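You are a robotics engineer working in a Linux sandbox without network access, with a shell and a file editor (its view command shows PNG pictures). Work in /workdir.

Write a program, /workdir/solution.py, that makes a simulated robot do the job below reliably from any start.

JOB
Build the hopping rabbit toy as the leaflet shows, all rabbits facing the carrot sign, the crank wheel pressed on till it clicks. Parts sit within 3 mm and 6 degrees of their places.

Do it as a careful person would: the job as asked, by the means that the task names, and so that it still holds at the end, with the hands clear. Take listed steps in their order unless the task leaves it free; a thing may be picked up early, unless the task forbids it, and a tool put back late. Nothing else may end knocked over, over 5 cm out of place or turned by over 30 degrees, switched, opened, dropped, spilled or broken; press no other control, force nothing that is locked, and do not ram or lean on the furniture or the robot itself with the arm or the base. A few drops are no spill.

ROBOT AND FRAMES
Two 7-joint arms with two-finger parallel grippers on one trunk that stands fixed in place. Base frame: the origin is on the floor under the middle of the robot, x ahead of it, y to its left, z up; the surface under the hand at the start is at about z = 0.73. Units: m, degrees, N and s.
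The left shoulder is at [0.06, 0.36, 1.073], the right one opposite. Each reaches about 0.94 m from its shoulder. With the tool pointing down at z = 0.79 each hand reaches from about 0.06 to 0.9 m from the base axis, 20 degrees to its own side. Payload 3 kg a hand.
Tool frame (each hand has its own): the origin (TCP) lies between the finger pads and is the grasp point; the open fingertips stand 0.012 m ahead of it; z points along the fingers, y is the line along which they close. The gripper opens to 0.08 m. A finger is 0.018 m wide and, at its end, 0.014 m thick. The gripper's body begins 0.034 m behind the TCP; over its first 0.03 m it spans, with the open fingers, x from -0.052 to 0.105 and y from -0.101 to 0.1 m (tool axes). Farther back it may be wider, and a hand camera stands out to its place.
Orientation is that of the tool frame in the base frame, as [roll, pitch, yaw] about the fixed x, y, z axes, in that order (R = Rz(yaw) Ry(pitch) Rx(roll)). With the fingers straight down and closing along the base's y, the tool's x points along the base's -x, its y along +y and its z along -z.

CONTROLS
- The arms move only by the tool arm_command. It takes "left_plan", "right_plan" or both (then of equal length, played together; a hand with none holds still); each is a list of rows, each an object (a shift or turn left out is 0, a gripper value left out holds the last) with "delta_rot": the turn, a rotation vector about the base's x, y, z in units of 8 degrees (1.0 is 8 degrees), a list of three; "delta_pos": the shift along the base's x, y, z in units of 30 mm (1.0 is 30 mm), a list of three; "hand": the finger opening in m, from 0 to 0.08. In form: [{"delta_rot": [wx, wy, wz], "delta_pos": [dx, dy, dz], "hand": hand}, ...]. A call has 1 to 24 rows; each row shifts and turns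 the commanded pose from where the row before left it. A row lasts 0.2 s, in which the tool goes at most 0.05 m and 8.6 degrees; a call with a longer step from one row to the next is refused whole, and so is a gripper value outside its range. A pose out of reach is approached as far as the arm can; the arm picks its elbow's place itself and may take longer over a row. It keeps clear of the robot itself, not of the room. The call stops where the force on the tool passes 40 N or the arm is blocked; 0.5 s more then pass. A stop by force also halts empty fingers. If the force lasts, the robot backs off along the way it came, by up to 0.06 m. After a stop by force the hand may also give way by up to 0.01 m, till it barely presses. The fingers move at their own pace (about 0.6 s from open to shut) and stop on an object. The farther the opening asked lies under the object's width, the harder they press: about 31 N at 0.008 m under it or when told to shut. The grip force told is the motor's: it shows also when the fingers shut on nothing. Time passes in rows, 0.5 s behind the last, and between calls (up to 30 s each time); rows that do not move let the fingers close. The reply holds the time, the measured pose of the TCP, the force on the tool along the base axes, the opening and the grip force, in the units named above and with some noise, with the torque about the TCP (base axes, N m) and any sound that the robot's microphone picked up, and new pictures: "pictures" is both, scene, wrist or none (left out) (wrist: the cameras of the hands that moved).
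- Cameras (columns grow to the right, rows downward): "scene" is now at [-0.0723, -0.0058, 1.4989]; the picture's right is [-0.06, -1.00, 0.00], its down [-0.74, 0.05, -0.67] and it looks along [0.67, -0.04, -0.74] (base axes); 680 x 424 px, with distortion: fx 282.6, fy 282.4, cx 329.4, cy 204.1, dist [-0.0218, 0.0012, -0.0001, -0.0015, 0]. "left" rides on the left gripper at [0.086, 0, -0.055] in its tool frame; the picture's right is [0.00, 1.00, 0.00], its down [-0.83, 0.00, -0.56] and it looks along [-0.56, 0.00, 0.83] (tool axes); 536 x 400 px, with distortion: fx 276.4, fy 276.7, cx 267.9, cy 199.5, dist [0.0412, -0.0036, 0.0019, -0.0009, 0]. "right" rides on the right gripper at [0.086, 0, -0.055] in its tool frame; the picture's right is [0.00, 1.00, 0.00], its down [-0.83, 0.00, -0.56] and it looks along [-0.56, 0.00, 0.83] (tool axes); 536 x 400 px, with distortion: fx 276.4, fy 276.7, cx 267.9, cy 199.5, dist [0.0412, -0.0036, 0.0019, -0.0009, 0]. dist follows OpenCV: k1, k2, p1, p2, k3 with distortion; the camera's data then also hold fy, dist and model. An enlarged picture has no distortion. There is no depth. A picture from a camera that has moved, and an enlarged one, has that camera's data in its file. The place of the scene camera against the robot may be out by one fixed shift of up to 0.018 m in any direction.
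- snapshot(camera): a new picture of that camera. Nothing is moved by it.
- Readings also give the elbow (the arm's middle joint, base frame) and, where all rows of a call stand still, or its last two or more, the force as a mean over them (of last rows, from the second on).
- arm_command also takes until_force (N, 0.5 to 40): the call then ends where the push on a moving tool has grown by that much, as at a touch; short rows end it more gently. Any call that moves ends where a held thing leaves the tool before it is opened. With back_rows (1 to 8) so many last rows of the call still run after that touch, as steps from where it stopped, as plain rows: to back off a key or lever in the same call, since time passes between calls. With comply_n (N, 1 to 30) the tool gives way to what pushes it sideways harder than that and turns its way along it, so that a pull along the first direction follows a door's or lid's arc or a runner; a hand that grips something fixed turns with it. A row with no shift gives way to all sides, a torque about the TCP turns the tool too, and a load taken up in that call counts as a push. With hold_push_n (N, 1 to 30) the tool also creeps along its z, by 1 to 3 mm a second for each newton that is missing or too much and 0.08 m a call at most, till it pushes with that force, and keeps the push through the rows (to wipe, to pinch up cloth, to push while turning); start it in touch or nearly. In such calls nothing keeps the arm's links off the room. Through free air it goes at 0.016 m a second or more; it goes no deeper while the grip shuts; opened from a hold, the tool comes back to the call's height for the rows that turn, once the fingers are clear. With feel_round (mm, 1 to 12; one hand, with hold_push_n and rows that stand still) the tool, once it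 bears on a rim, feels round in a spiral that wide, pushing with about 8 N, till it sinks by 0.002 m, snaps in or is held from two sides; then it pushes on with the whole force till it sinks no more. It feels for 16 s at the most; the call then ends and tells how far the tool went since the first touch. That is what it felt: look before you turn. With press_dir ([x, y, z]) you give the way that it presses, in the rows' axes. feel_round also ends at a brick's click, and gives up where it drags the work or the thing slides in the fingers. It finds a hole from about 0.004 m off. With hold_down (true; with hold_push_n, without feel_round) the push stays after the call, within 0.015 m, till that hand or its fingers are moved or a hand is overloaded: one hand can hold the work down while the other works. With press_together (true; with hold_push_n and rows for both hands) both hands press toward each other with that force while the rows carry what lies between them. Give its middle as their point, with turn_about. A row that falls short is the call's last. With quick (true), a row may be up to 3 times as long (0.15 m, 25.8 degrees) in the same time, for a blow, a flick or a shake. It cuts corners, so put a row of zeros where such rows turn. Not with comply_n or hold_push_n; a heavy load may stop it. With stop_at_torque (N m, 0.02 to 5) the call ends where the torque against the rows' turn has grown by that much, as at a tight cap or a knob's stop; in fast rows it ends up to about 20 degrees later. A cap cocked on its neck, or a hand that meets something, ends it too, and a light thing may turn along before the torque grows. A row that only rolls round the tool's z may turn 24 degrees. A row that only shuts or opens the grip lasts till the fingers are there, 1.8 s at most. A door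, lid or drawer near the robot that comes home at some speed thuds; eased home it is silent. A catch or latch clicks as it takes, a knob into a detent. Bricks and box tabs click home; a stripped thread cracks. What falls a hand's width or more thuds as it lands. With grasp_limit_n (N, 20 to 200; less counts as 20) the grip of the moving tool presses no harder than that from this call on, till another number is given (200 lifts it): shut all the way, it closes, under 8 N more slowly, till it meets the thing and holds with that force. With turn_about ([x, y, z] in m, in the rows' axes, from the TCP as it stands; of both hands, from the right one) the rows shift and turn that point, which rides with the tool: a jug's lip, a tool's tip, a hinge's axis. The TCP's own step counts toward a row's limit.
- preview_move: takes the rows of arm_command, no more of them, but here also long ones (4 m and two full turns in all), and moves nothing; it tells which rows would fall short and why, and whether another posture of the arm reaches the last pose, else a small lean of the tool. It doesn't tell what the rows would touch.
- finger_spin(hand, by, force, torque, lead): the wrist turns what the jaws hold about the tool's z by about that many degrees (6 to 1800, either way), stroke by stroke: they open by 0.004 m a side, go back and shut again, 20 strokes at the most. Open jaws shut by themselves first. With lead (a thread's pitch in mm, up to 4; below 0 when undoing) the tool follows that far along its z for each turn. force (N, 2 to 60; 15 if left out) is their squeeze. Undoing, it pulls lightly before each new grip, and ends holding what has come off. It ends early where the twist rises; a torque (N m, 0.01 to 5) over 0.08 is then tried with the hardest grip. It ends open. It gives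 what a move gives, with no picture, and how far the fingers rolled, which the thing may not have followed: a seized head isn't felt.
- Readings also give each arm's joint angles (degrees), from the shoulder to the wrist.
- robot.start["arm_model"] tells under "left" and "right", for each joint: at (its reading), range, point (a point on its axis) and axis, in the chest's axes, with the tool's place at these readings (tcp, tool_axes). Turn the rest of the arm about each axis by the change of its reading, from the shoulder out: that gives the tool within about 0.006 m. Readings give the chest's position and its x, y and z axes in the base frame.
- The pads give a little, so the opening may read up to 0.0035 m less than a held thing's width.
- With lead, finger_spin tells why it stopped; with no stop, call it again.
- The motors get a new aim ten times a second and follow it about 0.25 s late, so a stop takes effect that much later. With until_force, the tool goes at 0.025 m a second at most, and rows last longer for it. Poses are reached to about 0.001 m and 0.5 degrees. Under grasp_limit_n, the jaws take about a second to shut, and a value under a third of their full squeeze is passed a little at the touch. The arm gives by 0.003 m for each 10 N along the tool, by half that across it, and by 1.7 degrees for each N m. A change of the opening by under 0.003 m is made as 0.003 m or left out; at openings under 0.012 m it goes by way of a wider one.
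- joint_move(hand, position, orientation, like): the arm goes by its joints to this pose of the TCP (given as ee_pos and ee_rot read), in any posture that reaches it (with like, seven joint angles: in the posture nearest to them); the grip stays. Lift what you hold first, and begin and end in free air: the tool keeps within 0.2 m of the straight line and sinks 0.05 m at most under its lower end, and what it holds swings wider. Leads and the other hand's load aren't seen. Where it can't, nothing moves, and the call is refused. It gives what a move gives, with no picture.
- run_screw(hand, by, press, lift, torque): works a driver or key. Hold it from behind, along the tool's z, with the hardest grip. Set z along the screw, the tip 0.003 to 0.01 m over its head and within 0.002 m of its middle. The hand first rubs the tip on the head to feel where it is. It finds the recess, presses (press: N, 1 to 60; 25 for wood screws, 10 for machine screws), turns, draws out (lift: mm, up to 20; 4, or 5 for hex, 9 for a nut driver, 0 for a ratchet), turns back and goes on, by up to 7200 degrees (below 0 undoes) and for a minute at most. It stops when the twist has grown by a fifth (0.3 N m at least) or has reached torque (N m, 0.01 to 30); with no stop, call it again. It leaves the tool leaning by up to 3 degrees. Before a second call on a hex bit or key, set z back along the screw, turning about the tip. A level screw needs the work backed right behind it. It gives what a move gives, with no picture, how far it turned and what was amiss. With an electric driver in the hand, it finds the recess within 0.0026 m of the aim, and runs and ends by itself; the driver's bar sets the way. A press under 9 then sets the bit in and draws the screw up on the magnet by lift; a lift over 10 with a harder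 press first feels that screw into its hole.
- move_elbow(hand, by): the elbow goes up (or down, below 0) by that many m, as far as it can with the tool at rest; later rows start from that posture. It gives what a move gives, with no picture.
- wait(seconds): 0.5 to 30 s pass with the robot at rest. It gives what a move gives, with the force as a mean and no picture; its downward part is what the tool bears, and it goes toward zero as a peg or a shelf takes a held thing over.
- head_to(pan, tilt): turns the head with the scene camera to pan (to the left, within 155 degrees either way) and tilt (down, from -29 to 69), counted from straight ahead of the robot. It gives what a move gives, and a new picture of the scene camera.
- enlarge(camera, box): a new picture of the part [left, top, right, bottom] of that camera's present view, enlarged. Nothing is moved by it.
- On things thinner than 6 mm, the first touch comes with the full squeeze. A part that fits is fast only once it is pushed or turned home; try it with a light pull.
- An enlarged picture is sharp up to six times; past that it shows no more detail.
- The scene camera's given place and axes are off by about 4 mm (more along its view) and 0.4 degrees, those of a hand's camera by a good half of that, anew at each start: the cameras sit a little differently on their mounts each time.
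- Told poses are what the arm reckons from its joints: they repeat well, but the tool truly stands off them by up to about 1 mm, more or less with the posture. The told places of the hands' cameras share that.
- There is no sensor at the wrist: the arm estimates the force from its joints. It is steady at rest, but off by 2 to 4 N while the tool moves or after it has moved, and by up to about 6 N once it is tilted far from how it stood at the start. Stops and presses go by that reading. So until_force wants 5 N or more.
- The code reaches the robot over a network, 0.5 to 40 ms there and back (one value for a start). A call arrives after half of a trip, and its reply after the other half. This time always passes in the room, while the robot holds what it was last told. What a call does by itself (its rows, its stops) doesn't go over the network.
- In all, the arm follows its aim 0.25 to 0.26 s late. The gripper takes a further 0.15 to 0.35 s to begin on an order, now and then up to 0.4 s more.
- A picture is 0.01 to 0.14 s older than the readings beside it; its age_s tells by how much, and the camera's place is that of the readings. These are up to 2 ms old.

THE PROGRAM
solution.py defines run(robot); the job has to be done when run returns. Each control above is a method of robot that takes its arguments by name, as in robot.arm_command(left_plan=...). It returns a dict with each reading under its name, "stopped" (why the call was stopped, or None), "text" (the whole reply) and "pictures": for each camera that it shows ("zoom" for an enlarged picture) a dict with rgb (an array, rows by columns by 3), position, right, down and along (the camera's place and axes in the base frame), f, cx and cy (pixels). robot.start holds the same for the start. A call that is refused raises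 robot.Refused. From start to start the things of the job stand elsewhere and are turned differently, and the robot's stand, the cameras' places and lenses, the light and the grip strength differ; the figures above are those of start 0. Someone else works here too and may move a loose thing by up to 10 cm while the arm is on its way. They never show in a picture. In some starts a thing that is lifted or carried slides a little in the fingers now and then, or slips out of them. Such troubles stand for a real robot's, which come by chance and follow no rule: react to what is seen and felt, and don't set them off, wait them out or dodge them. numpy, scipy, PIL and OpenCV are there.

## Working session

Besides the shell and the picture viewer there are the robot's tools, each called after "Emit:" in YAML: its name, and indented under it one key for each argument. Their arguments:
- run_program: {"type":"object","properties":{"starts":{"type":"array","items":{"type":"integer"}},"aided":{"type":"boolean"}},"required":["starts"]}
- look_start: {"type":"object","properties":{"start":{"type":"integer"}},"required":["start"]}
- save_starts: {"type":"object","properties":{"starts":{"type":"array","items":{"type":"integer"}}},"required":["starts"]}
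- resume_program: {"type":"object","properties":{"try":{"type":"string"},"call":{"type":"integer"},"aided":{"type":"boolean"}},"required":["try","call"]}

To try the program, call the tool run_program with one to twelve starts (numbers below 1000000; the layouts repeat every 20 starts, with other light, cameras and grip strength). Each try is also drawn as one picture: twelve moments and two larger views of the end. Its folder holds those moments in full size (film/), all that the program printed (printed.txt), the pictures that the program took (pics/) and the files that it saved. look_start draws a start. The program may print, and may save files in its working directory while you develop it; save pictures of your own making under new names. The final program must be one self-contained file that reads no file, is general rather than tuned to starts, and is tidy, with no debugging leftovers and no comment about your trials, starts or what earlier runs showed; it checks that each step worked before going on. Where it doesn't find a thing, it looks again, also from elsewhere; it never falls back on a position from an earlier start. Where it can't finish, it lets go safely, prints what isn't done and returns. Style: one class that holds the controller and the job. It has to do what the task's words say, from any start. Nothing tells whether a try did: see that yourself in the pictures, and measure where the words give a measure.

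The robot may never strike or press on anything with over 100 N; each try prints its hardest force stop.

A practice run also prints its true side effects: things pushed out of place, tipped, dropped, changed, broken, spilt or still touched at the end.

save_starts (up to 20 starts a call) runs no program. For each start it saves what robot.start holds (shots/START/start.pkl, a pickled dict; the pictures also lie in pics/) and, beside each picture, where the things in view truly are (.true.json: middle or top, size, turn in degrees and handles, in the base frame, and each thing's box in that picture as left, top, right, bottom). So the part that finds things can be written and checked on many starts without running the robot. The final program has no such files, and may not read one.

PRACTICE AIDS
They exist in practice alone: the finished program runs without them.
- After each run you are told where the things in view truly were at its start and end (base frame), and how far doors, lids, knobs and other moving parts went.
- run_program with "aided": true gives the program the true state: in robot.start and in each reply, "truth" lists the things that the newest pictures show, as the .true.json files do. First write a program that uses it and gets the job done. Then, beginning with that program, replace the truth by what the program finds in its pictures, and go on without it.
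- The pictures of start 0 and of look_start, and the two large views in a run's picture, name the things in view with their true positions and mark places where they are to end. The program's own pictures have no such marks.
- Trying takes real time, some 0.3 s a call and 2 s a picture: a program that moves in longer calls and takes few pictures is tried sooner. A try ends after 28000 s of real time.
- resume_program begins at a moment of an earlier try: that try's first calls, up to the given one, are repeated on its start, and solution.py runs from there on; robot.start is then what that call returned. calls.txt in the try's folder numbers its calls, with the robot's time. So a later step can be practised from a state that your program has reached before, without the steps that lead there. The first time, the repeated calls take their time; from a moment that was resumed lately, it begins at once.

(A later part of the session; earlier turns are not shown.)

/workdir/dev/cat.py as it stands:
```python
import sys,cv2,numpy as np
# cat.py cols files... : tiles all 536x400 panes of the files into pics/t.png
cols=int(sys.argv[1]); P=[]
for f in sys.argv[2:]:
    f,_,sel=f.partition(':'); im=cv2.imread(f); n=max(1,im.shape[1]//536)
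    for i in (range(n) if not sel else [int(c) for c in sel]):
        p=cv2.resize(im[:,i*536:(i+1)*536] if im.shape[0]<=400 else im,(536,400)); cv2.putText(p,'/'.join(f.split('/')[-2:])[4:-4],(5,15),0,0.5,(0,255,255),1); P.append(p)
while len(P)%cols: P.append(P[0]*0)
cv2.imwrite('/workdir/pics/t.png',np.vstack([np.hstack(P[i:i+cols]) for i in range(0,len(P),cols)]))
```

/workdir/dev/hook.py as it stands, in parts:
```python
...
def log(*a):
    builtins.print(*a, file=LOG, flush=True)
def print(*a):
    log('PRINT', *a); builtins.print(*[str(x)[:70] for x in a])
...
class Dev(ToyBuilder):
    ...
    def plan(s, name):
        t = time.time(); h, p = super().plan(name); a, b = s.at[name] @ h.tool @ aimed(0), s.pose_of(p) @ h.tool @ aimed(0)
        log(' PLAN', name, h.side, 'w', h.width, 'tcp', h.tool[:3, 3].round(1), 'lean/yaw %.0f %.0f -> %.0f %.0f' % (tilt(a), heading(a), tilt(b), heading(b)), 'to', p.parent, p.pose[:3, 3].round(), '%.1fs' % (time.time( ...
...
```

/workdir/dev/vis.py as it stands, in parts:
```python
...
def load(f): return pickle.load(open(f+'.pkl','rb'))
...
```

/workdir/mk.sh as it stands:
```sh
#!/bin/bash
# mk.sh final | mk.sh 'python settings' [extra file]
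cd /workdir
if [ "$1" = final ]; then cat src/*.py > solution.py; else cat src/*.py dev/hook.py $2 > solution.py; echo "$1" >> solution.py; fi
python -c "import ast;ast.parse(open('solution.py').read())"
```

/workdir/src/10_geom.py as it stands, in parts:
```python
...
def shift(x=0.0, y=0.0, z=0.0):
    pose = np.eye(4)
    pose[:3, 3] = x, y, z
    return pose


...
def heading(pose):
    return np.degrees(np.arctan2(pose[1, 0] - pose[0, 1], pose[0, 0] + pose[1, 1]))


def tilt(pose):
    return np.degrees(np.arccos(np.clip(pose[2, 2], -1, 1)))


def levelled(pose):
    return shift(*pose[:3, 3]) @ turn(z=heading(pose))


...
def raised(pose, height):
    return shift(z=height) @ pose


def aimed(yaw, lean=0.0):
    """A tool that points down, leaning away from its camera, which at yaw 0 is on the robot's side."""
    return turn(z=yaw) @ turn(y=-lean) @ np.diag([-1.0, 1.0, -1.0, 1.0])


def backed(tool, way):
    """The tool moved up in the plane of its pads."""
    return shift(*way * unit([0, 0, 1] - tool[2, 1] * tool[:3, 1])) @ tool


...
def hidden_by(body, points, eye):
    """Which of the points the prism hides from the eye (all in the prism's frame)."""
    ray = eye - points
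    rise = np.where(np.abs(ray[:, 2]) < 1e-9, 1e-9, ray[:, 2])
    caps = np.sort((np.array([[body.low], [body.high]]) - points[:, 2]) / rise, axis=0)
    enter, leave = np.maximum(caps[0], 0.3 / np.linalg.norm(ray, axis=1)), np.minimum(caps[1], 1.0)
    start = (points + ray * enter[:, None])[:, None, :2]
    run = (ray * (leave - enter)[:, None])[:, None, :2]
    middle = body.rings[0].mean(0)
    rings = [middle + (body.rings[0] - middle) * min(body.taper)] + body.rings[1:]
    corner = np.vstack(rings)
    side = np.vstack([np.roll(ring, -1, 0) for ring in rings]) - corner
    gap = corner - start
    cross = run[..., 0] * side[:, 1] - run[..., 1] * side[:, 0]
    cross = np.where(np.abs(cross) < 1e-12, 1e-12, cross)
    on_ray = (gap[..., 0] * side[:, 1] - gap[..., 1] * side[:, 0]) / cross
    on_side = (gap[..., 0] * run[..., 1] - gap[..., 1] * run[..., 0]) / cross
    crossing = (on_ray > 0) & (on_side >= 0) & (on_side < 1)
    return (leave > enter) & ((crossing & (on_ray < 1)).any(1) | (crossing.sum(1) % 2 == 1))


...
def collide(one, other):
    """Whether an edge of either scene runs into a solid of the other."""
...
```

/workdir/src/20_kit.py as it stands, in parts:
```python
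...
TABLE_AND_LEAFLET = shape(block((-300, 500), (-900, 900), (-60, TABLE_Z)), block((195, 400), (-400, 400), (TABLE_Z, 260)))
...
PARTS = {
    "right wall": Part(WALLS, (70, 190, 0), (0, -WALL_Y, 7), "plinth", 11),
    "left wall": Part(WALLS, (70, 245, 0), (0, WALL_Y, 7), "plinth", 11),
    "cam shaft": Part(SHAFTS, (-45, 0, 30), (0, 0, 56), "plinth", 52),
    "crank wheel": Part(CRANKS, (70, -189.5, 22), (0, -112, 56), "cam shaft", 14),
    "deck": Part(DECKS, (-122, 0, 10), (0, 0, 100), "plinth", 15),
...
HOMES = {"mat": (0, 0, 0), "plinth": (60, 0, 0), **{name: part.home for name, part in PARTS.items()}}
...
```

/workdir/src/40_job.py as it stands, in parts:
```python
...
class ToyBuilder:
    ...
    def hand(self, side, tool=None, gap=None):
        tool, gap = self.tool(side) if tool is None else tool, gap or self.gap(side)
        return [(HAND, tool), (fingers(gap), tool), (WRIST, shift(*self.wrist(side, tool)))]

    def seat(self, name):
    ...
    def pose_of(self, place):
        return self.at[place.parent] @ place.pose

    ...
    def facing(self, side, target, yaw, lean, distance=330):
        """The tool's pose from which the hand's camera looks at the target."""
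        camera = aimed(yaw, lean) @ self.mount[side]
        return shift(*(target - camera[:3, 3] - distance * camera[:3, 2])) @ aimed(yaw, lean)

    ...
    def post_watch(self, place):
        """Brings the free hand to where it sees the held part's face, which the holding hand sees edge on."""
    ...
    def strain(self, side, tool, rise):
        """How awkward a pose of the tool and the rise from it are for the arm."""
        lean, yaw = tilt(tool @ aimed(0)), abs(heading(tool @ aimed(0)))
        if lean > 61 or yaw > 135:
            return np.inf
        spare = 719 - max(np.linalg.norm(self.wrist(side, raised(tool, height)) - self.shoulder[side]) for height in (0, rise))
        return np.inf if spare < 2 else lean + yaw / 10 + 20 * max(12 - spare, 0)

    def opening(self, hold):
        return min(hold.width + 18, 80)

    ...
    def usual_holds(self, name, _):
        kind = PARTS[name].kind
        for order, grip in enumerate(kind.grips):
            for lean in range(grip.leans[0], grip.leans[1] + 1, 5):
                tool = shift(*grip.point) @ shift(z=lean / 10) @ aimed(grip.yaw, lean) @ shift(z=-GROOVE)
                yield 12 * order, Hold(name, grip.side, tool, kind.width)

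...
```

```bash
cd /workdir && cat > dev/off.py <<'EOF'
# offline builder for planner tests
import pickle,glob,sys,time,json
for f in sorted(glob.glob('/workdir/src/*.py')): exec(open(f).read())
np.set_printoptions(precision=1,suppress=True,linewidth=170)
class Stub:
    class Refused(Exception): pass
    def __init__(s,n): s.start=pickle.load(open('/workdir/shots/%d/start.pkl'%n,'rb'))
    def preview_move(s,**k): return {}
BOARDS={0:(615,-50),1:(665,0),2:(565,50),3:(515,-100),4:(615,50),5:(565,-50),6:(665,50),11:(715,50),12:(715,-50),13:(615,0),19:(565,0)}
def builder(n,upto=None):
    d=ToyBuilder(Stub(n)); d.park=lambda s:None
    d.at={k:shift(*BOARDS[n],750)@shift(*h) for k,h in HOMES.items()}
    for k in PARTS:
        if k==upto or upto is None: break
        d.at[k]=d.pose_of(d.seat(k)); d.built.append(k)
    return d
def desc(d,h,p):
    a,b=d.at[h.name]@h.tool@aimed(0),d.pose_of(p)@h.tool@aimed(0)
    return '%s w%g %.0f/%.0f>%.0f/%.0f%s'%(h.side[0],h.width,tilt(a),heading(a),tilt(b),heading(b),'' if np.allclose(p.pose,d.seat(h.name).pose) and p.parent!='mat' else ' VIA %s %s'%(p.parent,p.pose[:3,3].round()))
EOF
cat > /tmp/t.py <<'EOF'
exec(open('/workdir/dev/off.py').read())
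for name in PARTS:
  d=builder(0,name)
  for c,h in d.usual_holds(name,None):
    out=[]
    for lab,pose in (('home',d.at[name]),('seat',d.pose_of(d.seat(name)))):
        tool=pose@h.tool
        for way,gap in ((0,h.width+3),(0,d.opening(h)),(15,d.opening(h)),(35,d.opening(h))):
            for i,hb in enumerate(d.hand(h.side,backed(tool,way),gap)):
                for o,p in [*[(k,(d.shapes[k],d.at[k] if k!=name else pose)) for k in d.at],('table',(TABLE_AND_LEAFLET,d.at['mat']))]:
                    if collide([hb],[p]): out.append((lab,way,'HFW'[i],o))
    if out: print(name,h.side,round(tilt(h.tool@aimed(0))),sorted(set((a,c,e) for a,b,c,e in out)))
EOF
python /tmp/t.py
```

```text
right wall left 0 [('home', 'F', 'left wall'), ('home', 'F', 'table'), ('home', 'H', 'table'), ('home', 'W', 'table'), ('seat', 'F', 'table'), ('seat', 'H', 'table'), ('seat', 'W', 'table')]
right wall left 5 [('home', 'W', 'table'), ('seat', 'W', 'table')]
right wall left 10 [('home', 'W', 'table'), ('seat', 'W', 'table')]
right wall left 15 [('home', 'W', 'table'), ('seat', 'H', 'cam shaft'), ('seat', 'W', 'table')]
right wall right 0 [('home', 'F', 'left wall'), ('home', 'F', 'table'), ('home', 'H', 'table'), ('home', 'W', 'table'), ('seat', 'F', 'table'), ('seat', 'H', 'table'), ('seat', 'W', 'table')]
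right wall right 5 [('home', 'W', 'table'), ('seat', 'W', 'table')]
right wall right 10 [('home', 'W', 'table'), ('seat', 'W', 'table')]
right wall right 15 [('home', 'W', 'table'), ('seat', 'H', 'cam shaft'), ('seat', 'W', 'table')]
right wall right 20 [('home', 'H', 'white rabbit'), ('home', 'W', 'table'), ('seat', 'H', 'cam shaft'), ('seat', 'W', 'table')]
right wall right 25 [('home', 'H', 'white rabbit'), ('home', 'W', 'table'), ('seat', 'F', 'cam shaft'), ('seat', 'H', 'cam shaft'), ('seat', 'W', 'table')]
right wall right 30 [('home', 'H', 'white rabbit'), ('home', 'W', 'table'), ('seat', 'F', 'cam shaft'), ('seat', 'H', 'cam shaft'), ('seat', 'W', 'table')]
right wall right 35 [('home', 'H', 'white rabbit'), ('home', 'W', 'table'), ('seat', 'F', 'cam shaft'), ('seat', 'H', 'cam shaft'), ('seat', 'W', 'table')]
left wall left 0 [('home', 'F', 'table'), ('home', 'H', 'table'), ('home', 'W', 'table'), ('seat', 'F', 'table'), ('seat', 'H', 'table'), ('seat', 'W', 'table')]
left wall left 5 [('home', 'W', 'table'), ('seat', 'W', 'table')]
left wall left 10 [('home', 'W', 'table'), ('seat', 'W', 'table')]
left wall left 15 [('home', 'W', 'table'), ('seat', 'H', 'cam shaft'), ('seat', 'W', 'table')]
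left wall right 0 [('home', 'F', 'table'), ('home', 'H', 'table'), ('home', 'W', 'table'), ('seat', 'F', 'table'), ('seat', 'H', 'table'), ('seat', 'W', 'table')]
left wall right 5 [('home', 'W', 'table'), ('seat', 'W', 'table')]
left wall right 10 [('home', 'W', 'table'), ('seat', 'W', 'table')]
left wall right 15 [('home', 'W', 'table'), ('seat', 'H', 'cam shaft'), ('seat', 'W', 'table')]
left wall right 20 [('home', 'H', 'pink rabbit'), ('home', 'W', 'table'), ('seat', 'H', 'cam shaft'), ('seat', 'W', 'table')]
left wall right 25 [('home', 'H', 'pink rabbit'), ('home', 'W', 'table'), ('seat', 'H', 'cam shaft'), ('seat', 'W', 'table')]
left wall right 30 [('home', 'H', 'pink rabbit'), ('home', 'W', 'table'), ('seat', 'H', 'cam shaft'), ('seat', 'W', 'table')]
left wall right 35 [('home', 'H', 'pink rabbit'), ('home', 'W', 'table'), ('seat', 'H', 'cam shaft'), ('seat', 'W', 'table')]
cam shaft left 0 [('home', 'F', 'cam shaft'), ('home', 'F', 'table'), ('home', 'H', 'cam shaft'), ('home', 'H', 'left wall'), ('home', 'H', 'table'), ('home', 'W', 'table'), ('seat', 'F', 'cam shaft'), ('seat', 'F', 'table'), ('seat', 'H', 'cam shaft'), ('seat', 'H', 'left wall'), ('seat', 'H', 'table'), ('seat', 'W', 'table')]
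cam shaft right 0 [('home', 'F', 'cam shaft'), ('home', 'F', 'table'), ('home', 'H', 'cam shaft'), ('home', 'H', 'right wall'), ('home', 'H', 'table'), ('home', 'W', 'table'), ('seat', 'F', 'cam shaft'), ('seat', 'F', 'table'), ('seat', 'H', 'cam shaft'), ('seat', 'H', 'right wall'), ('seat', 'H', 'table'), ('seat', 'W', 'table')]
crank wheel right 15 [('home', 'H', 'carrot sign'), ('home', 'W', 'table'), ('seat', 'W', 'table')]
deck left 0 [('home', 'F', 'cam shaft'), ('home', 'F', 'deck'), ('home', 'F', 'table'), ('home', 'H', 'cam shaft'), ('home', 'H', 'table'), ('home', 'W', 'table'), ('seat', 'F', 'cam shaft'), ('seat', 'F', 'deck'), ('seat', 'F', 'table'), ('seat', 'H', 'table')]
deck right 0 [('home', 'F', 'cam shaft'), ('home', 'F', 'deck'), ('home', 'F', 'table'), ('home', 'H', 'cam shaft'), ('home', 'H', 'table'), ('seat', 'F', 'cam shaft'), ('seat', 'F', 'deck'), ('seat', 'F', 'table'), ('seat', 'H', 'table')]
left guide right 0 [('home', 'F', 'left guide'), ('home', 'F', 'middle guide'), ('home', 'F', 'table'), ('home', 'H', 'table'), ('home', 'W', 'table'), ('seat', 'F', 'cam shaft'), ('seat', 'F', 'left guide'), ('seat', 'F', 'table'), ('seat', 'H', 'table')]
left guide right 5 [('seat', 'F', 'cam shaft'), ('seat', 'H', 'cam shaft')]
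left guide right 10 [('seat', 'F', 'cam shaft'), ('seat', 'F', 'left wall'), ('seat', 'H', 'cam shaft')]
left guide right 15 [('seat', 'F', 'cam shaft'), ('seat', 'F', 'left wall'), ('seat', 'H', 'cam shaft'), ('seat', 'W', 'table')]
left guide right 20 [('seat', 'F', 'cam shaft'), ('seat', 'H', 'cam shaft'), ('seat', 'W', 'table')]
left guide right 25 [('seat', 'F', 'cam shaft'), ('seat', 'W', 'table')]
left guide right 30 [('seat', 'F', 'cam shaft'), ('seat', 'W', 'table')]
left guide left 0 [('home', 'F', 'left guide'), ('home', 'F', 'middle guide'), ('home', 'F', 'table'), ('home', 'H', 'table'), ('home', 'W', 'table'), ('seat', 'F', 'cam shaft'), ('seat', 'F', 'left guide'), ('seat', 'F', 'table'), ('seat', 'H', 'table')]
left guide left 5 [('home', 'W', 'table'), ('seat', 'F', 'cam shaft'), ('seat', 'H', 'cam shaft')]
left guide left 10 [('home', 'W', 'table'), ('seat', 'F', 'cam shaft'), ('seat', 'F', 'left wall'), ('seat', 'H', 'cam shaft')]
left guide left 15 [('home', 'W', 'table'), ('seat', 'F', 'cam shaft'), ('seat', 'F', 'left wall'), ('seat', 'H', 'cam shaft'), ('seat', 'W', 'table')]
left guide left 20 [('home', 'W', 'table'), ('seat', 'F', 'cam shaft'), ('seat', 'H', 'cam shaft'), ('seat', 'W', 'table')]
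left guide left 25 [('seat', 'F', 'cam shaft'), ('seat', 'W', 'table')]
left guide left 30 [('seat', 'F', 'cam shaft'), ('seat', 'W', 'table')]
middle guide right 0 [('home', 'F', 'middle guide'), ('home', 'F', 'right guide'), ('home', 'F', 'table'), ('home', 'H', 'table'), ('seat', 'F', 'cam shaft'), ('seat', 'F', 'left guide'), ('seat', 'F', 'middle guide'), ('seat', 'F', 'table'), ('seat', 'H', 'cam shaft'), ('seat', 'H', 'table')]
middle guide right 5 [('seat', 'F', 'cam shaft'), ('seat', 'H', 'cam shaft')]
middle guide right 10 [('seat', 'F', 'cam shaft'), ('seat', 'H', 'cam shaft')]
middle guide right 15 [('seat', 'F', 'cam shaft'), ('seat', 'H', 'cam shaft'), ('seat', 'W', 'table')]
middle guide right 20 [('seat', 'F', 'cam shaft'), ('seat', 'H', 'cam shaft'), ('seat', 'W', 'table')]
middle guide right 25 [('seat', 'F', 'cam shaft'), ('seat', 'W', 'table')]
middle guide right 30 [('seat', 'F', 'cam shaft'), ('seat', 'W', 'table')]
middle guide left 0 [('home', 'F', 'middle guide'), ('home', 'F', 'right guide'), ('home', 'F', 'table'), ('home', 'H', 'table'), ('home', 'W', 'table'), ('seat', 'F', 'cam shaft'), ('seat', 'F', 'left guide'), ('seat', 'F', 'middle guide'), ('seat', 'F', 'table'), ('seat', 'H', 'cam shaft'), ('seat', 'H', 'table')]
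middle guide left 5 [('home', 'W', 'table'), ('seat', 'F', 'cam shaft'), ('seat', 'H', 'cam shaft')]
middle guide left 10 [('home', 'W', 'table'), ('seat', 'F', 'cam shaft'), ('seat', 'H', 'cam shaft')]
middle guide left 15 [('home', 'W', 'table'), ('seat', 'F', 'cam shaft'), ('seat', 'H', 'cam shaft'), ('seat', 'W', 'table')]
middle guide left 20 [('seat', 'F', 'cam shaft'), ('seat', 'H', 'cam shaft'), ('seat', 'W', 'table')]
middle guide left 25 [('seat', 'F', 'cam shaft'), ('seat', 'W', 'table')]
middle guide left 30 [('seat', 'F', 'cam shaft'), ('seat', 'W', 'table')]
right guide right 0 [('home', 'F', 'right guide'), ('home', 'H', 'table'), ('seat', 'F', 'cam shaft'), ('seat', 'F', 'deck'), ('seat', 'F', 'middle guide'), ('seat', 'F', 'right guide'), ('seat', 'F', 'table'), ('seat', 'H', 'table')]
right guide right 5 [('seat', 'F', 'cam shaft'), ('seat', 'H', 'cam shaft')]
right guide right 10 [('seat', 'F', 'cam shaft'), ('seat', 'H', 'cam shaft'), ('seat', 'W', 'table')]
right guide right 15 [('seat', 'F', 'cam shaft'), ('seat', 'H', 'cam shaft'), ('seat', 'W', 'table')]
right guide right 20 [('seat', 'F', 'cam shaft'), ('seat', 'H', 'cam shaft'), ('seat', 'W', 'table')]
right guide right 25 [('seat', 'F', 'cam shaft'), ('seat', 'W', 'table')]
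right guide right 30 [('seat', 'F', 'cam shaft'), ('seat', 'W', 'table')]
right guide left 0 [('home', 'F', 'right guide'), ('home', 'H', 'table'), ('home', 'W', 'table'), ('seat', 'F', 'cam shaft'), ('seat', 'F', 'deck'), ('seat', 'F', 'middle guide'), ('seat', 'F', 'right guide'), ('seat', 'F', 'table'), ('seat', 'H', 'table')]
right guide left 5 [('home', 'W', 'table'), ('seat', 'F', 'cam shaft'), ('seat', 'H', 'cam shaft')]
right guide left 10 [('home', 'W', 'table'), ('seat', 'F', 'cam shaft'), ('seat', 'H', 'cam shaft')]
right guide left 15 [('seat', 'F', 'cam shaft'), ('seat', 'H', 'cam shaft'), ('seat', 'W', 'table')]
right guide left 20 [('seat', 'F', 'cam shaft'), ('seat', 'H', 'cam shaft'), ('seat', 'W', 'table')]
right guide left 25 [('seat', 'F', 'cam shaft'), ('seat', 'W', 'table')]
right guide left 30 [('seat', 'F', 'cam shaft'), ('seat', 'W', 'table')]
yellow rabbit left 15 [('seat', 'F', 'cam shaft')]
yellow rabbit left 20 [('seat', 'F', 'cam shaft')]
yellow rabbit left 25 [('seat', 'F', 'cam shaft')]
yellow rabbit left 30 [('seat', 'F', 'cam shaft')]
yellow rabbit left 35 [('seat', 'F', 'cam shaft')]
yellow rabbit left 40 [('seat', 'F', 'cam shaft'), ('seat', 'W', 'table')]
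yellow rabbit left 45 [('seat', 'F', 'cam shaft'), ('seat', 'W', 'table')]
pink rabbit left 15 [('seat', 'F', 'cam shaft')]
pink rabbit left 20 [('seat', 'F', 'cam shaft')]
pink rabbit left 25 [('seat', 'F', 'cam shaft')]
pink rabbit left 30 [('seat', 'F', 'cam shaft')]
pink rabbit left 35 [('seat', 'F', 'cam shaft')]
pink rabbit left 40 [('seat', 'F', 'cam shaft'), ('seat', 'W', 'table')]
pink rabbit left 45 [('seat', 'F', 'cam shaft'), ('seat', 'W', 'table')]
white rabbit left 15 [('seat', 'F', 'cam shaft')]
white rabbit left 20 [('seat', 'F', 'cam shaft')]
white rabbit left 25 [('seat', 'F', 'cam shaft')]
white rabbit left 30 [('seat', 'F', 'cam shaft')]
white rabbit left 35 [('seat', 'F', 'cam shaft'), ('seat', 'W', 'table')]
white rabbit left 40 [('seat', 'F', 'cam shaft'), ('seat', 'W', 'table')]
white rabbit left 45 [('seat', 'F', 'cam shaft'), ('seat', 'W', 'table')]
carrot sign right 30 [('home', 'W', 'table')]
carrot sign right 35 [('home', 'W', 'table'), ('seat', 'W', 'table')]
carrot sign right 40 [('seat', 'W', 'table')]
```

```bash
cd /workdir && sed -i 's/    run = (ray \* (leave - enter)\[:, None\])\[:, None, :2\]/    run = (ray * (leave - enter)[:, None])[:, None, :2] + [1e-5, 1.7e-5]/' src/10_geom.py && grep -n "1.7e-5" src/10_geom.py && python /tmp/t.py | cut -c1-150 | head -30
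```

```text
190:    run = (ray * (leave - enter)[:, None])[:, None, :2] + [1e-5, 1.7e-5]
right wall right 20 [('home', 'H', 'white rabbit')]
right wall right 25 [('home', 'H', 'white rabbit')]
right wall right 30 [('home', 'H', 'white rabbit')]
right wall right 35 [('home', 'H', 'white rabbit')]
left wall right 20 [('home', 'H', 'pink rabbit')]
left wall right 25 [('home', 'H', 'pink rabbit')]
left wall right 30 [('home', 'H', 'pink rabbit')]
left wall right 35 [('home', 'H', 'pink rabbit')]
```

```bash
cd /workdir && cat > /tmp/t2.py <<'EOF'
exec(open('/workdir/dev/off.py').read())
for n in BOARDS:
    out=[];t=time.time()
    for name in PARTS:
        d=builder(n,name)
        while True:
            h,p=d.plan(name); s=desc(d,h,p); out.append(s.split()[0]+s.split()[2].split('/')[0]+('' if h.width==PARTS[name].kind.width else '!')+('>' if 'VIA' in s else '')+('T' if abs(heading(d.at[name]))>1 else ''))
            if PARTS[name].kind.form=='flat':
                d.hold=h; d.at[name]=raised(d.pose_of(p),p.depth+40); tool=d.at[name]@h.tool; old=d.tool; d.tool=lambda s:tool if s==h.side else old(s); posts=[]
                d.travel=lambda s,g,**k:posts.append(g); d.post_watch(p); out[-1]+='(%.0f)'%heading(posts[0]@aimed(0)) if posts else '(--)'; d.hold=None; d.tool=old
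            d.at[name]=d.pose_of(p)
            if 'VIA' not in s: break
    print(n,' '.join(out),'%.1fs'%(time.time()-t))
d=builder(0,'x')
tool = levelled(d.pose_of(d.seat("crank wheel"))) @ shift(0, -36, -10) @ aimed(90, 35)
print([ (w,k) for w in (0,10,25,45) for k in d.at if collide(d.hand('right',shift(*-w*tool[:3,2])@tool,45),[(d.shapes[k],d.at[k])])])
for n in BOARDS:
    d=builder(n,'x'); tool = levelled(d.pose_of(d.seat("crank wheel"))) @ shift(0, -36, -10) @ aimed(90, 35)
    print(n,'%.0f %.0f %.0f'%(d.strain('right',tool,40),d.strain('right',d.facing('right',raised(d.at["plinth"], 90)[:3, 3],40,25),0),d.strain('left',d.facing('left',d.at["plinth"][:3, 3],-20,0,380),0)),end='; ')
EOF
python /tmp/t2.py; ./mk.sh "" && time python dev/smoke.py 0
```

```text
0 l0(60) l0(60) l0 r15 l0 r0 r0 r0 l15(30) l15(30) l15(30) r30(-30) 0.5s
1 l0(60) l0(60) l0 r15 l0 r0 r0 r0 l15(30) l15(30) l15(30) r30(-30) 0.7s
2 l0(60) l0(60) l0 r15 l0 r0 r0 r0 l15(30) l15(30) l15(30) r30(-30) 0.6s
3 l0(60) l0(60) l0 r15 l0 r0 r0 r0 l15(30) l15(30) l15(30) r30(-30) 0.5s
4 l0(60) l0(60) l0 r15 l0 r0 r0 r0 l15(30) l15(30) l15(30) r30(-30) 0.5s
5 l0(60) l0(60) l0 r15 l0 r0 r0 r0 l15(30) l15(30) l15(30) r30(-30) 0.5s
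6 l0(60) l0(60) l0 r15 l0 l0 r0 r0 l15(30) l15(30) l15(30) r30(-30) 0.5s
11 l5(60) l0(60) l0 r15 l0 l0 r15 r5 l15(30) l15(30) l15(30) r30(-30) 0.5s
12 l0>(60) r5(-60) l0(60) r0 r15 r0 r5 r0 r0 l40(30) l25(30) l15(30) r30(-30) 0.6s
13 l0(60) l0(60) l0 r15 l0 r0 r0 r0 l15(30) l15(30) l15(30) r30(-30) 0.5s
19 l0(60) l0(60) l0 r15 l0 r0 r0 r0 l15(30) l15(30) l15(30) r30(-30) 0.5s
[]
0 44 29 2; 1 44 29 2; 2 44 29 2; 3 44 29 2; 4 44 29 2; 5 44 29 2; 6 44 29 2; 11 44 29 2; 12 44 29 2; 13 44 29 2; 19 44 29 2; The toy is built.
built 13 calls 386 clock 357.30000000000024
real	0m17.401s
user	0m16.930s
sys	0m1.081s
```

Emit:
run_program:
  starts: [0,12,15,22,27,30]
  aided: true

```text
start 0: the program ran to its end; ended at 446 s after 409 calls; force stops 0; side effects: none; picture: runs/033_start0/film.png
truly, at the start (base frame, m): end wall middle [0.685, 0.14, 0.804], turned -90.0 degrees; end wall middle [0.685, 0.195, 0.804], turned -90.0 degrees; cam shaft middle [0.57, -0.057, 0.779], turned -146.0 degrees; grass deck middle [0.493, -0.05, 0.765], turned -90.0 degrees; guide block middle [0.545, -0.235, 0.763], turned -90.0 degrees; white hopping rabbit middle [0.545, 0.12, 0.807], turned -90.0 degrees; guide block middle [0.545, -0.29, 0.763], turned -90.0 degrees; pink hopping rabbit middle [0.545, 0.192, 0.807], turned -90.0 degrees; guide block middle [0.545, -0.345, 0.763], turned -90.0 degrees; yellow hopping rabbit middle [0.545, 0.264, 0.807], turned -90.0 degrees; carrot sign middle [0.685, -0.34, 0.787], turned -90.0 degrees; crank wheel middle [0.685, -0.259, 0.772], turned 163.0 degrees; toy plinth middle [0.675, -0.05, 0.759], turned -90.0 degrees; cam toy board middle [0.615, -0.05, 0.757], turned -90.0 degrees; cam toy leaflet middle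 [0.932, -0.078, 0.863], turned -78.0 degrees
truly, at the end (base frame, m): end wall middle [0.675, -0.15, 0.811], turned -90.0 degrees; end wall middle [0.675, 0.051, 0.811], turned -90.0 degrees; cam shaft middle [0.676, -0.056, 0.804], turned 175.0 degrees; grass deck middle [0.676, -0.05, 0.855], turned -90.0 degrees; guide block middle [0.676, 0.017, 0.859], turned -90.0 degrees; white hopping rabbit middle [0.676, 0.017, 0.875], turned -90.0 degrees; guide block middle [0.676, -0.038, 0.859], turned -90.0 degrees; pink hopping rabbit middle [0.675, -0.037, 0.885], turned -90.0 degrees; guide block middle [0.676, -0.092, 0.859], turned -90.0 degrees; yellow hopping rabbit middle [0.677, -0.091, 0.885], turned -90.0 degrees; carrot sign middle [0.676, -0.132, 0.884], turned -90.0 degrees; crank wheel middle [0.676, -0.181, 0.806], turned 0.0 degrees
The toy is built.
built 13 calls 409 clock 446.5

start 12: the program ran to its end; ended at 609 s after 514 calls; force stops 0; side effects: none; picture: runs/033_start12/film.png
truly, at the start (base frame, m): end wall middle [0.785, 0.14, 0.804], turned -90.0 degrees; end wall middle [0.785, 0.195, 0.804], turned -90.0 degrees; cam shaft middle [0.67, -0.057, 0.779], turned -146.0 degrees; grass deck middle [0.593, -0.05, 0.765], turned -90.0 degrees; guide block middle [0.645, -0.235, 0.763], turned -90.0 degrees; white hopping rabbit middle [0.645, 0.121, 0.807], turned -90.0 degrees; guide block middle [0.645, -0.29, 0.763], turned -90.0 degrees; pink hopping rabbit middle [0.645, 0.193, 0.807], turned -90.0 degrees; guide block middle [0.645, -0.345, 0.763], turned -90.0 degrees; yellow hopping rabbit middle [0.645, 0.265, 0.807], turned -90.0 degrees; carrot sign middle [0.785, -0.34, 0.787], turned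 -90.0 degrees; crank wheel middle [0.785, -0.259, 0.772], turned 163.0 degrees; cam toy board middle [0.715, -0.05, 0.757], turned -90.0 degrees; toy plinth middle [0.775, -0.05, 0.759], turned -90.0 degrees
truly, at the end (base frame, m): end wall middle [0.776, -0.15, 0.811], turned -90.0 degrees; end wall middle [0.776, 0.05, 0.811], turned -90.0 degrees; cam shaft middle [0.776, -0.056, 0.804], turned 158.0 degrees; grass deck middle [0.776, -0.05, 0.855], turned -90.0 degrees; guide block middle [0.777, 0.016, 0.859], turned -90.0 degrees; white hopping rabbit middle [0.645, 0.121, 0.807], turned -90.0 degrees; guide block middle [0.777, -0.038, 0.859], turned -90.0 degrees; pink hopping rabbit middle [0.645, 0.193, 0.807], turned -90.0 degrees; guide block middle [0.776, -0.092, 0.859], turned -90.0 degrees; yellow hopping rabbit middle [0.645, 0.264, 0.807], turned -90.0 degrees; carrot sign middle [0.785, -0.34, 0.787], turned -90.0 degrees; crank wheel middle [0.775, -0.18, 0.806], turned 0.0 degrees
the left arm falls short; trying again
the left arm falls short; trying again
the left arm falls short; trying again
the left arm falls short; trying again
the left arm falls short; trying again
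the left arm falls short; trying again
the left arm falls short; trying again
the left arm falls short; trying again
the left arm falls short; trying again
the yellow rabbit could not be put in its place
Not done: yellow rabbit, pink rabbit, white rabbit, carrot sign
built 9 calls 514 clock 608.7

start 15: the program ran to its end; ended at 465 s after 417 calls; force stops 0; side effects: none; picture: runs/033_start15/film.png
truly, at the start (base frame, m): end wall middle [0.685, 0.24, 0.804], turned -90.0 degrees; end wall middle [0.685, 0.295, 0.804], turned -90.0 degrees; cam shaft middle [0.57, 0.043, 0.779], turned -146.0 degrees; grass deck middle [0.493, 0.05, 0.765], turned -90.0 degrees; guide block middle [0.545, -0.135, 0.763], turned -90.0 degrees; white hopping rabbit middle [0.545, 0.22, 0.807], turned -90.0 degrees; guide block middle [0.545, -0.19, 0.763], turned -90.0 degrees; pink hopping rabbit middle [0.545, 0.292, 0.807], turned -90.0 degrees; guide block middle [0.545, -0.245, 0.763], turned -90.0 degrees; yellow hopping rabbit middle [0.545, 0.364, 0.807], turned -90.0 degrees; carrot sign middle [0.685, -0.24, 0.787], turned -90.0 degrees; crank wheel middle [0.685, -0.159, 0.772], turned 163.0 degrees; toy plinth middle [0.675, 0.05, 0.759], turned -90.0 degrees; cam toy board middle [0.615, 0.05, 0.757], turned -90.0 degrees; cam toy leaflet middle [0.937, 0.129, 0.863], turned -79.0 degrees
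truly, at the end (base frame, m): end wall middle [0.675, -0.05, 0.811], turned -90.0 degrees; end wall middle [0.675, 0.15, 0.811], turned -90.0 degrees; cam shaft middle [0.675, 0.044, 0.804], turned 178.0 degrees; grass deck middle [0.676, 0.05, 0.855], turned -90.0 degrees; guide block middle [0.675, 0.116, 0.859], turned -90.0 degrees; white hopping rabbit middle [0.676, 0.116, 0.875], turned -89.0 degrees; guide block middle [0.675, 0.062, 0.859], turned -90.0 degrees; pink hopping rabbit middle [0.675, 0.062, 0.886], turned -90.0 degrees; guide block middle [0.676, 0.008, 0.859], turned -90.0 degrees; yellow hopping rabbit middle [0.676, 0.008, 0.885], turned -90.0 degrees; carrot sign middle [0.675, -0.032, 0.884], turned -90.0 degrees; crank wheel middle [0.675, -0.081, 0.806], turned 179.0 degrees
The toy is built.
built 13 calls 417 clock 465.2

start 22: the program ran to its end; ended at 484 s after 371 calls; force stops 0; side effects: none; picture: runs/033_start22/film.png
truly, at the start (base frame, m): end wall middle [0.635, 0.24, 0.804], turned -90.0 degrees; end wall middle [0.635, 0.295, 0.804], turned -90.0 degrees; cam shaft middle [0.52, 0.043, 0.779], turned -146.0 degrees; grass deck middle [0.443, 0.05, 0.765], turned -90.0 degrees; guide block middle [0.495, -0.135, 0.763], turned -90.0 degrees; white hopping rabbit middle [0.495, 0.22, 0.807], turned -90.0 degrees; guide block middle [0.495, -0.19, 0.763], turned -90.0 degrees; pink hopping rabbit middle [0.495, 0.292, 0.807], turned -90.0 degrees; guide block middle [0.495, -0.245, 0.763], turned -90.0 degrees; yellow hopping rabbit middle [0.495, 0.364, 0.807], turned -90.0 degrees; carrot sign middle [0.635, -0.24, 0.787], turned -90.0 degrees; crank wheel middle [0.635, -0.16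, 0.772], turned 163.0 degrees; toy plinth middle [0.625, 0.05, 0.759], turned -90.0 degrees; cam toy board middle [0.565, 0.05, 0.757], turned -90.0 degrees; cam toy leaflet middle [0.898, 0.011, 0.863], turned -91.0 degrees
truly, at the end (base frame, m): end wall middle [0.625, -0.05, 0.811], turned -90.0 degrees; end wall middle [0.626, 0.15, 0.811], turned -90.0 degrees; cam shaft middle [0.625, 0.043, 0.804], turned 180.0 degrees; grass deck middle [0.626, 0.05, 0.855], turned -90.0 degrees; guide block middle [0.626, 0.116, 0.859], turned -90.0 degrees; white hopping rabbit middle [0.495, 0.22, 0.807], turned -90.0 degrees; guide block middle [0.626, 0.062, 0.859], turned -90.0 degrees; pink hopping rabbit middle [0.625, 0.062, 0.882], turned -90.0 degrees; guide block middle [0.626, 0.008, 0.859], turned -90.0 degrees; yellow hopping rabbit middle [0.625, 0.008, 0.888], turned -90.0 degrees; carrot sign middle [0.635, -0.24, 0.787], turned -90.0 degrees; crank wheel middle [0.626, -0.081, 0.806], turned 180.0 degrees
the pink rabbit is not where it should be; trying again
the pink rabbit was not found; trying again
the pink rabbit was not found; trying again
the pink rabbit was not found; trying again
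the pink rabbit was not found; trying again
the pink rabbit was not found; trying again
the pink rabbit was not found; trying again
the pink rabbit was not found; trying again
the plinth is not where it should be; trying again
the pink rabbit was not found; trying again
the plinth is not where it should be; trying again
the plinth is not where it should be; trying again
the pink rabbit could not be put in its place
Not done: pink rabbit, white rabbit, carrot sign
built 10 calls 371 clock 483.7

start 27: the program ran to its end; ended at 473 s after 426 calls; force stops 0; side effects: none; picture: runs/033_start27/film.png
truly, at the start (base frame, m): end wall middle [0.735, 0.19, 0.804], turned -90.0 degrees; end wall middle [0.735, 0.245, 0.804], turned -90.0 degrees; cam shaft middle [0.62, -0.007, 0.779], turned -146.0 degrees; grass deck middle [0.543, 0.0, 0.765], turned -90.0 degrees; guide block middle [0.595, -0.185, 0.763], turned -90.0 degrees; white hopping rabbit middle [0.595, 0.171, 0.807], turned -90.0 degrees; guide block middle [0.595, -0.24, 0.763], turned -90.0 degrees; pink hopping rabbit middle [0.595, 0.243, 0.807], turned -90.0 degrees; guide block middle [0.595, -0.295, 0.763], turned -90.0 degrees; yellow hopping rabbit middle [0.595, 0.315, 0.807], turned -90.0 degrees; carrot sign middle [0.735, -0.29, 0.787], turned -90.0 degrees; crank wheel middle [0.735, -0.209, 0.772], turned 163.0 degrees; toy plinth middle [0.725, 0.0, 0.759], turned -90.0 degrees; cam toy board middle [0.665, 0.0, 0.757], turned -90.0 degrees; cam toy leaflet middle [0.955, -0.018, 0.863], turned -89.0 degrees
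truly, at the end (base frame, m): end wall middle [0.725, -0.1, 0.811], turned -90.0 degrees; end wall middle [0.725, 0.1, 0.811], turned -90.0 degrees; cam shaft middle [0.725, -0.007, 0.804], turned 178.0 degrees; grass deck middle [0.725, 0.0, 0.855], turned -90.0 degrees; guide block middle [0.725, 0.067, 0.859], turned -90.0 degrees; white hopping rabbit middle [0.726, 0.066, 0.875], turned -90.0 degrees; guide block middle [0.725, 0.012, 0.859], turned -90.0 degrees; pink hopping rabbit middle [0.724, 0.013, 0.886], turned -90.0 degrees; guide block middle [0.725, -0.042, 0.859], turned -90.0 degrees; yellow hopping rabbit middle [0.726, -0.042, 0.885], turned -90.0 degrees; carrot sign middle [0.726, -0.082, 0.884], turned -90.0 degrees; crank wheel middle [0.725, -0.131, 0.806], turned 180.0 degrees
the right wall has slid in the fingers; trying again
The toy is built.
built 13 calls 426 clock 473.3

start 30: the program ran to its end; ended at 472 s after 447 calls; force stops 0; side effects: none; picture: runs/033_start30/film.png
truly, at the start (base frame, m): end wall middle [0.635, 0.14, 0.804], turned -90.0 degrees; end wall middle [0.635, 0.195, 0.804], turned -90.0 degrees; cam shaft middle [0.52, -0.057, 0.779], turned -146.0 degrees; grass deck middle [0.443, -0.05, 0.765], turned -90.0 degrees; guide block middle [0.495, -0.235, 0.763], turned -90.0 degrees; white hopping rabbit middle [0.495, 0.12, 0.807], turned -90.0 degrees; guide block middle [0.495, -0.29, 0.763], turned -90.0 degrees; pink hopping rabbit middle [0.495, 0.192, 0.807], turned -90.0 degrees; guide block middle [0.495, -0.345, 0.763], turned -90.0 degrees; yellow hopping rabbit middle [0.495, 0.264, 0.807], turned -90.0 degrees; carrot sign middle [0.635, -0.34, 0.787],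 turned -90.0 degrees; crank wheel middle [0.635, -0.26, 0.772], turned 163.0 degrees; cam toy board middle [0.565, -0.05, 0.757], turned -90.0 degrees; toy plinth middle [0.625, -0.05, 0.759], turned -90.0 degrees; cam toy leaflet middle [0.896, -0.028, 0.863], turned -101.0 degrees
truly, at the end (base frame, m): end wall middle [0.625, -0.15, 0.811], turned -90.0 degrees; end wall middle [0.626, 0.05, 0.811], turned -90.0 degrees; cam shaft middle [0.626, -0.056, 0.804], turned 5.0 degrees; grass deck middle [0.626, -0.049, 0.855], turned -90.0 degrees; guide block middle [0.626, 0.017, 0.859], turned -90.0 degrees; white hopping rabbit middle [0.627, 0.017, 0.875], turned -90.0 degrees; guide block middle [0.626, -0.037, 0.859], turned -90.0 degrees; pink hopping rabbit middle [0.625, -0.037, 0.885], turned -92.0 degrees; guide block middle [0.626, -0.091, 0.859], turned -90.0 degrees; yellow hopping rabbit middle [0.627, -0.091, 0.885], turned -90.0 degrees; carrot sign middle [0.626, -0.132, 0.884], turned -90.0 degrees; crank wheel middle [0.626, -0.181, 0.806], turned 180.0 degrees
The toy is built.
built 13 calls 447 clock 471.9
```

```bash
cd /workdir && cat > dev/anom.py <<'EOF'
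import re,sys,glob,numpy as np
# lists weak matches, large corrections, stops and prints
for pat in sys.argv[1:]:
  for f in sorted(glob.glob('/workdir/runs/%s/log.txt'%pat)):
    n=0
    for l in open(f):
        m=re.match(r'\s+v(\d+) c(\d+) (\w+) (.*?) \+(\d+) moved \[(.*?)\] match (\S+)',l); show='PRINT' in l and 'built' not in l or '!!' in l and 'snap' not in l or 'PECK' in l and 'False' in l
        if m:
            mv=np.array(m[6].split(),float); show=float(m[7])<0.68 or (m[3]!='set_right' and (abs(mv[:3]).max()>2 or abs(mv[3:]).max()>2))
        if show:
            n+=1
            if n<=8: print(f.split('/')[-2][9:],re.sub(r'\s+',' ',re.sub(r'(\.\d)\d(?=[ \]])(?! true)',r'\1',l))[:135])
EOF
python dev/anom.py '033*'; dev/lg 033_start12 140 | grep -A14 '== yellow'
```

```text
0  v099 c360 measure_place deck +3 moved [-0.9 -2.2 -0.6 -0.2 -0.1 0.1] match 0.94 true [-1. -0.7 -1.3] 
12  PECK right wall False 
12  PECK left wall False 
12  PECK left wall False 
12  PECK left wall False 
12  PECK left wall False 
12  v068 c252 check crank wheel +0 moved [-1.4 2.2 0.0 -0.0 -3.3 -0.4] match 0.87 true [-0.6 0.5 0.1] 
12  PECK deck False 
12 PRINT the left arm falls short; trying again 
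22  v038 c144 check crank wheel +0 moved [ 0.4 1.2 -0.3 -0. -7.6 0.0] match 0.89 true [-0.4 -0.1 -0.3] 
22  PECK deck False 
22  v089 c336 check pink rabbit +0 moved [-1.1 -0.2 2.7 -0.2 -0.7 -0.7] match 0.47 true [0.5 1.6 8.7] 
22 PRINT the pink rabbit is not where it should be; trying again 
22 PRINT the pink rabbit was not found; trying again 
22 PRINT the pink rabbit was not found; trying again 
22 PRINT the pink rabbit was not found; trying again 
22 PRINT the pink rabbit was not found; trying again 
27  v009 c26 measure_held right wall +0 moved [-28.6 0.0 -18.7 -0.0 17.9 -0.1] match 0.94 true [-6.5 -0.5 0.5] 
27 PRINT the right wall has slid in the fingers; trying again 
27  v043 c165 measure_held deck +0 moved [-0.0 0.4 -3.2 3.0 0.0 -0.1] match 0.98 true [-0.9 0.5 0. ] 
27  v059 c215 measure_held middle guide +0 moved [ 0.0 0.0 -3.1 0.0 1.2 -0.1] match 0.74 true [-0.8 -0. 0.8] 
30  v038 c144 check crank wheel +0 moved [-0.8 2.0 0.3 -0.0 2.6 0.0] match 0.89 true [0.4 0.7 0.4] 
30  PECK deck False 
30  PECK deck False 
30  PECK deck False 
30  PECK deck False 
30  v122 c428 check cam shaft +0 moved [-0.3 0.5 -1.3 -0.2 2.6 -0.0] match 0.81 true [ 0.7 -0.6 0.1] 
30  v123 c430 check crank wheel +0 moved [ 1.7 0.7 -1.9 -0.3 2.3 0.7] match 0.81 true [ 1.2 0.5 -1.2] 
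== yellow rabbit call 364 t 379
 PLAN yellow rabbit left w 5 tcp [-0. 0.1 89.5] lean/yaw 35 -90 -> 35 -90 to right guide [0. 0. -16.] 0.1s
 move c365 t383 r err [-0.2 0.7 -0.4] F [-0.3, -0.6, 1.3] gap 40.0 at [420. -479. 1050.]
 move c366 t388 l err [-0.4 -1.1 -0.4] F [0.1, 0.6, -1.0] gap 22.8 at [644. 264. 885.]
 v100 c368 pick yellow rabbit +0 moved [0.48 0.33 -0.03 0. -0.06 0.05] match 0.83 true [0.1 0.3 0.6]
 move c369 t391 l err [-0.5 -0.1 0.] F [0.8, 0.9, -0.2] gap 22.8 at [645. 265. 840.]
 v101 c371 pick yellow rabbit +0 moved [0. -0.31 -0.45 0.05 -0.03 -0.14] match 0.87 true [0.1 -0. 0.2]
 move c372 t393 l err [-0.5 -0.1 0.] F [0.6, 1.0, -0.4] gap 4.8 at [645. 265. 840.]
 move c373 t394 l err [-0.7 -0.3 -0.1] F [0.4, -0.1, -1.4] gap 4.8 seat [-132.32 355.76 -47.79 -0.51 0.71 -0.05]
 move c374 t398 l err [-19.3 52.4 0.5] F [0.1, 0.1, -1.1] gap 4.8 seat [-18.57 52.55 82.75 -0.21 0.05 -0.19]
PRINT the left arm falls short; trying again
== RECOVER yellow rabbit 1 call 374
 move c375 t399 l err [-18. 50.9 0.2] F [-0.1, 0.8, -0.9] gap 4.8 seat [-17.65 51.21 82.44 -0.1 0.3 0.13]
PRINT the left arm falls short; trying again
== RECOVER yellow rabbit 2 call 375
```

```bash
cd /workdir && dev/lg 033_start22 150 | grep 'shaft +\|crank wheel +' | cut -c1-130; dev/lg 033_start22 150 | grep -B1 -A40 '== pink' | tail -16; grep -n "^374\|^373" runs/033_start12/calls.txt | cut -c1-300; ls runs/033_start12 | grep -v '^[mv][0-9]'
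```

```text
 v026 c89 pick cam shaft +0 moved [1.28 0.77 0.77 0.17 -0. -0.09] match 0.85 true [0.4 0.6 0.1]
 v027 c91 pick cam shaft +0 moved [-0. 0.15 0.46 0.09 0.03 0.05] match 0.84 true [0.5 0.7 0.6]
 v028 c96 measure_held cam shaft +0 moved [0.05 0.19 0.37 0.77 -0.23 -0.18] match 0.79 true [0.4 0.5 1.]
 v029 c99 measure_held cam shaft +0 moved [0.03 0.03 -0.07 0.08 0.03 0.03] match 0.81 true [0.6 1.3 -0.]
 v030 c102 measure_held cam shaft +0 moved [0.03 -0.16 -0.12 -0.04 -0.05 0.03] match 0.72 true [0.8 0.3 -0.]
 v031 c107 check cam shaft +0 moved [-0.41 -0. 0.17 0.36 -0.46 0.12] match 0.83 true [0.5 0.2 0.5]
 v032 c111 pick crank wheel +0 moved [0.87 0.08 -0.02 0.08 -0. 0.] match 0.85 true [0. 1.1 -0.1]
 v033 c114 pick crank wheel +0 moved [-0.08 -0.03 -0.01 0.07 0.03 -0.12] match 0.94 true [-0.1 1.1 -0.1]
 v035 c122 measure_held crank wheel +0 moved [0.01 0.42 -0.39 0.32 0.13 -0.17] match 0.94 true [-0. 0.4 0.3]
 v036 c125 measure_held crank wheel +0 moved [0.02 -0.1 -0.09 0.03 0.03 -0.02] match 0.72 true [-0.1 0.4 0.7]
 v036 c125 fit_crank cam shaft +0 moved [-0.41 -0.96 0. -0. -0. -0.04] match 0.87 true [0.1 -0.5 0.8]
 v037 c131 check crank wheel +0 moved [0.32 -0.06 0.1 -0.14 -1.2 -0.12] match 0.96 true [-0.8 0.6 0.1]
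 v038 c144 check crank wheel +0 moved [0.43 1.29 -0.38 -0. -7.69 0.05] match 0.89 true [-0.4 -0.1 -0.3]
 PECK pink rabbit True
 move c329 t388 l err [0.6 0. 0.] F [0.1, 1.2, 2.4] gap 4.8 seat [0.64 -0.37 2.93 -0.2 0.25 -0.03]
 move c330 t389 l err [0.4 -0.2 0.6] F [-0.6, 1.1, 1.8] gap 4.8 seat [0.46 -0.57 1.03 -0.2 0.25 -0.03]
 move c331 t391 l err [0.4 -0.2 0.6] F [-0.5, 1.1, 1.9] gap 22.8 at [628. 62. 918.]
 move c332 t393 l err [-0.2 0.5 0.] F [0.3, 0.2, 1.0] gap 22.8 at [628. 62. 958.]
 v089 c336 set_right deck +3 moved [-2.2 -2.26 0.05 -0.12 -0.21 -0.2] match 0.97 true None
 v089 c336 check pink rabbit +0 moved [-1.13 -0.26 2.79 -0.21 -0.79 -0.72] match 0.47 true [0.5 1.6 8.7]
PRINT the pink rabbit is not where it should be; trying again
== RECOVER pink rabbit 1 call 336
 move c337 t397 r err [-0.7 0.4 0.3] F [-1.1, 1.1, 0.0] gap 79.9 at [419. -480. 1050.]
 move c338 t400 l err [0.5 0.8 -0.] F [1.2, 0.6, 0.1] gap 79.9 at [503. 94. 1010.]
 v090 c340 resurvey mat +2 moved [-0.16 0.36 -0.15 -0.06 0.16 -0.05] match 0.81 true None
 v090 c340 resurvey plinth +9 moved [-1.71 -0.83 0.19 -0.01 -0.13 0.02] match 0.72 true [-1.2 0.3 0.2]
PRINT the pink rabbit was not found; trying again
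== RECOVER pink rabbit 2 call 340
 move c341 t408 l err [-0.1 0.7 -0.2] F [1.7, 1.2, 0.5] gap 79.9 at [501. 93. 1010.]
373:373 394.5 s arm_command
374:374 397.7 s arm_command
calls.txt
film
film.png
log.txt
pics
printed.txt
solution.py
state_101.pkl
state_11.pkl
state_190.pkl
state_214.pkl
state_252.pkl
state_294.pkl
state_317.pkl
state_340.pkl
state_364.pkl
state_374.pkl
state_375.pkl
state_381.pkl
state_423.pkl
state_424.pkl
state_430.pkl
state_475.pkl
state_476.pkl
state_482.pkl
```

```bash
cd /workdir && python dev/cat.py 3 runs/033_start22/m089_check_pink_rabbit.jpg runs/033_start22/m086_*held*.jpg && ls runs/033_start22/m08*
```

```text
[ WARN:0@0.018] global loadsave.cpp:275 findDecoder imread_('runs/033_start22/m086_*held*.jpg'): can't open/read file: check file path/integrity
Traceback (most recent call last):
  File "/workdir/dev/cat.py", line 5, in <module>
    f,_,sel=f.partition(':'); im=cv2.imread(f); n=max(1,im.shape[1]//536)
                                                        ^^^^^^^^
AttributeError: 'NoneType' object has no attribute 'shape'
```

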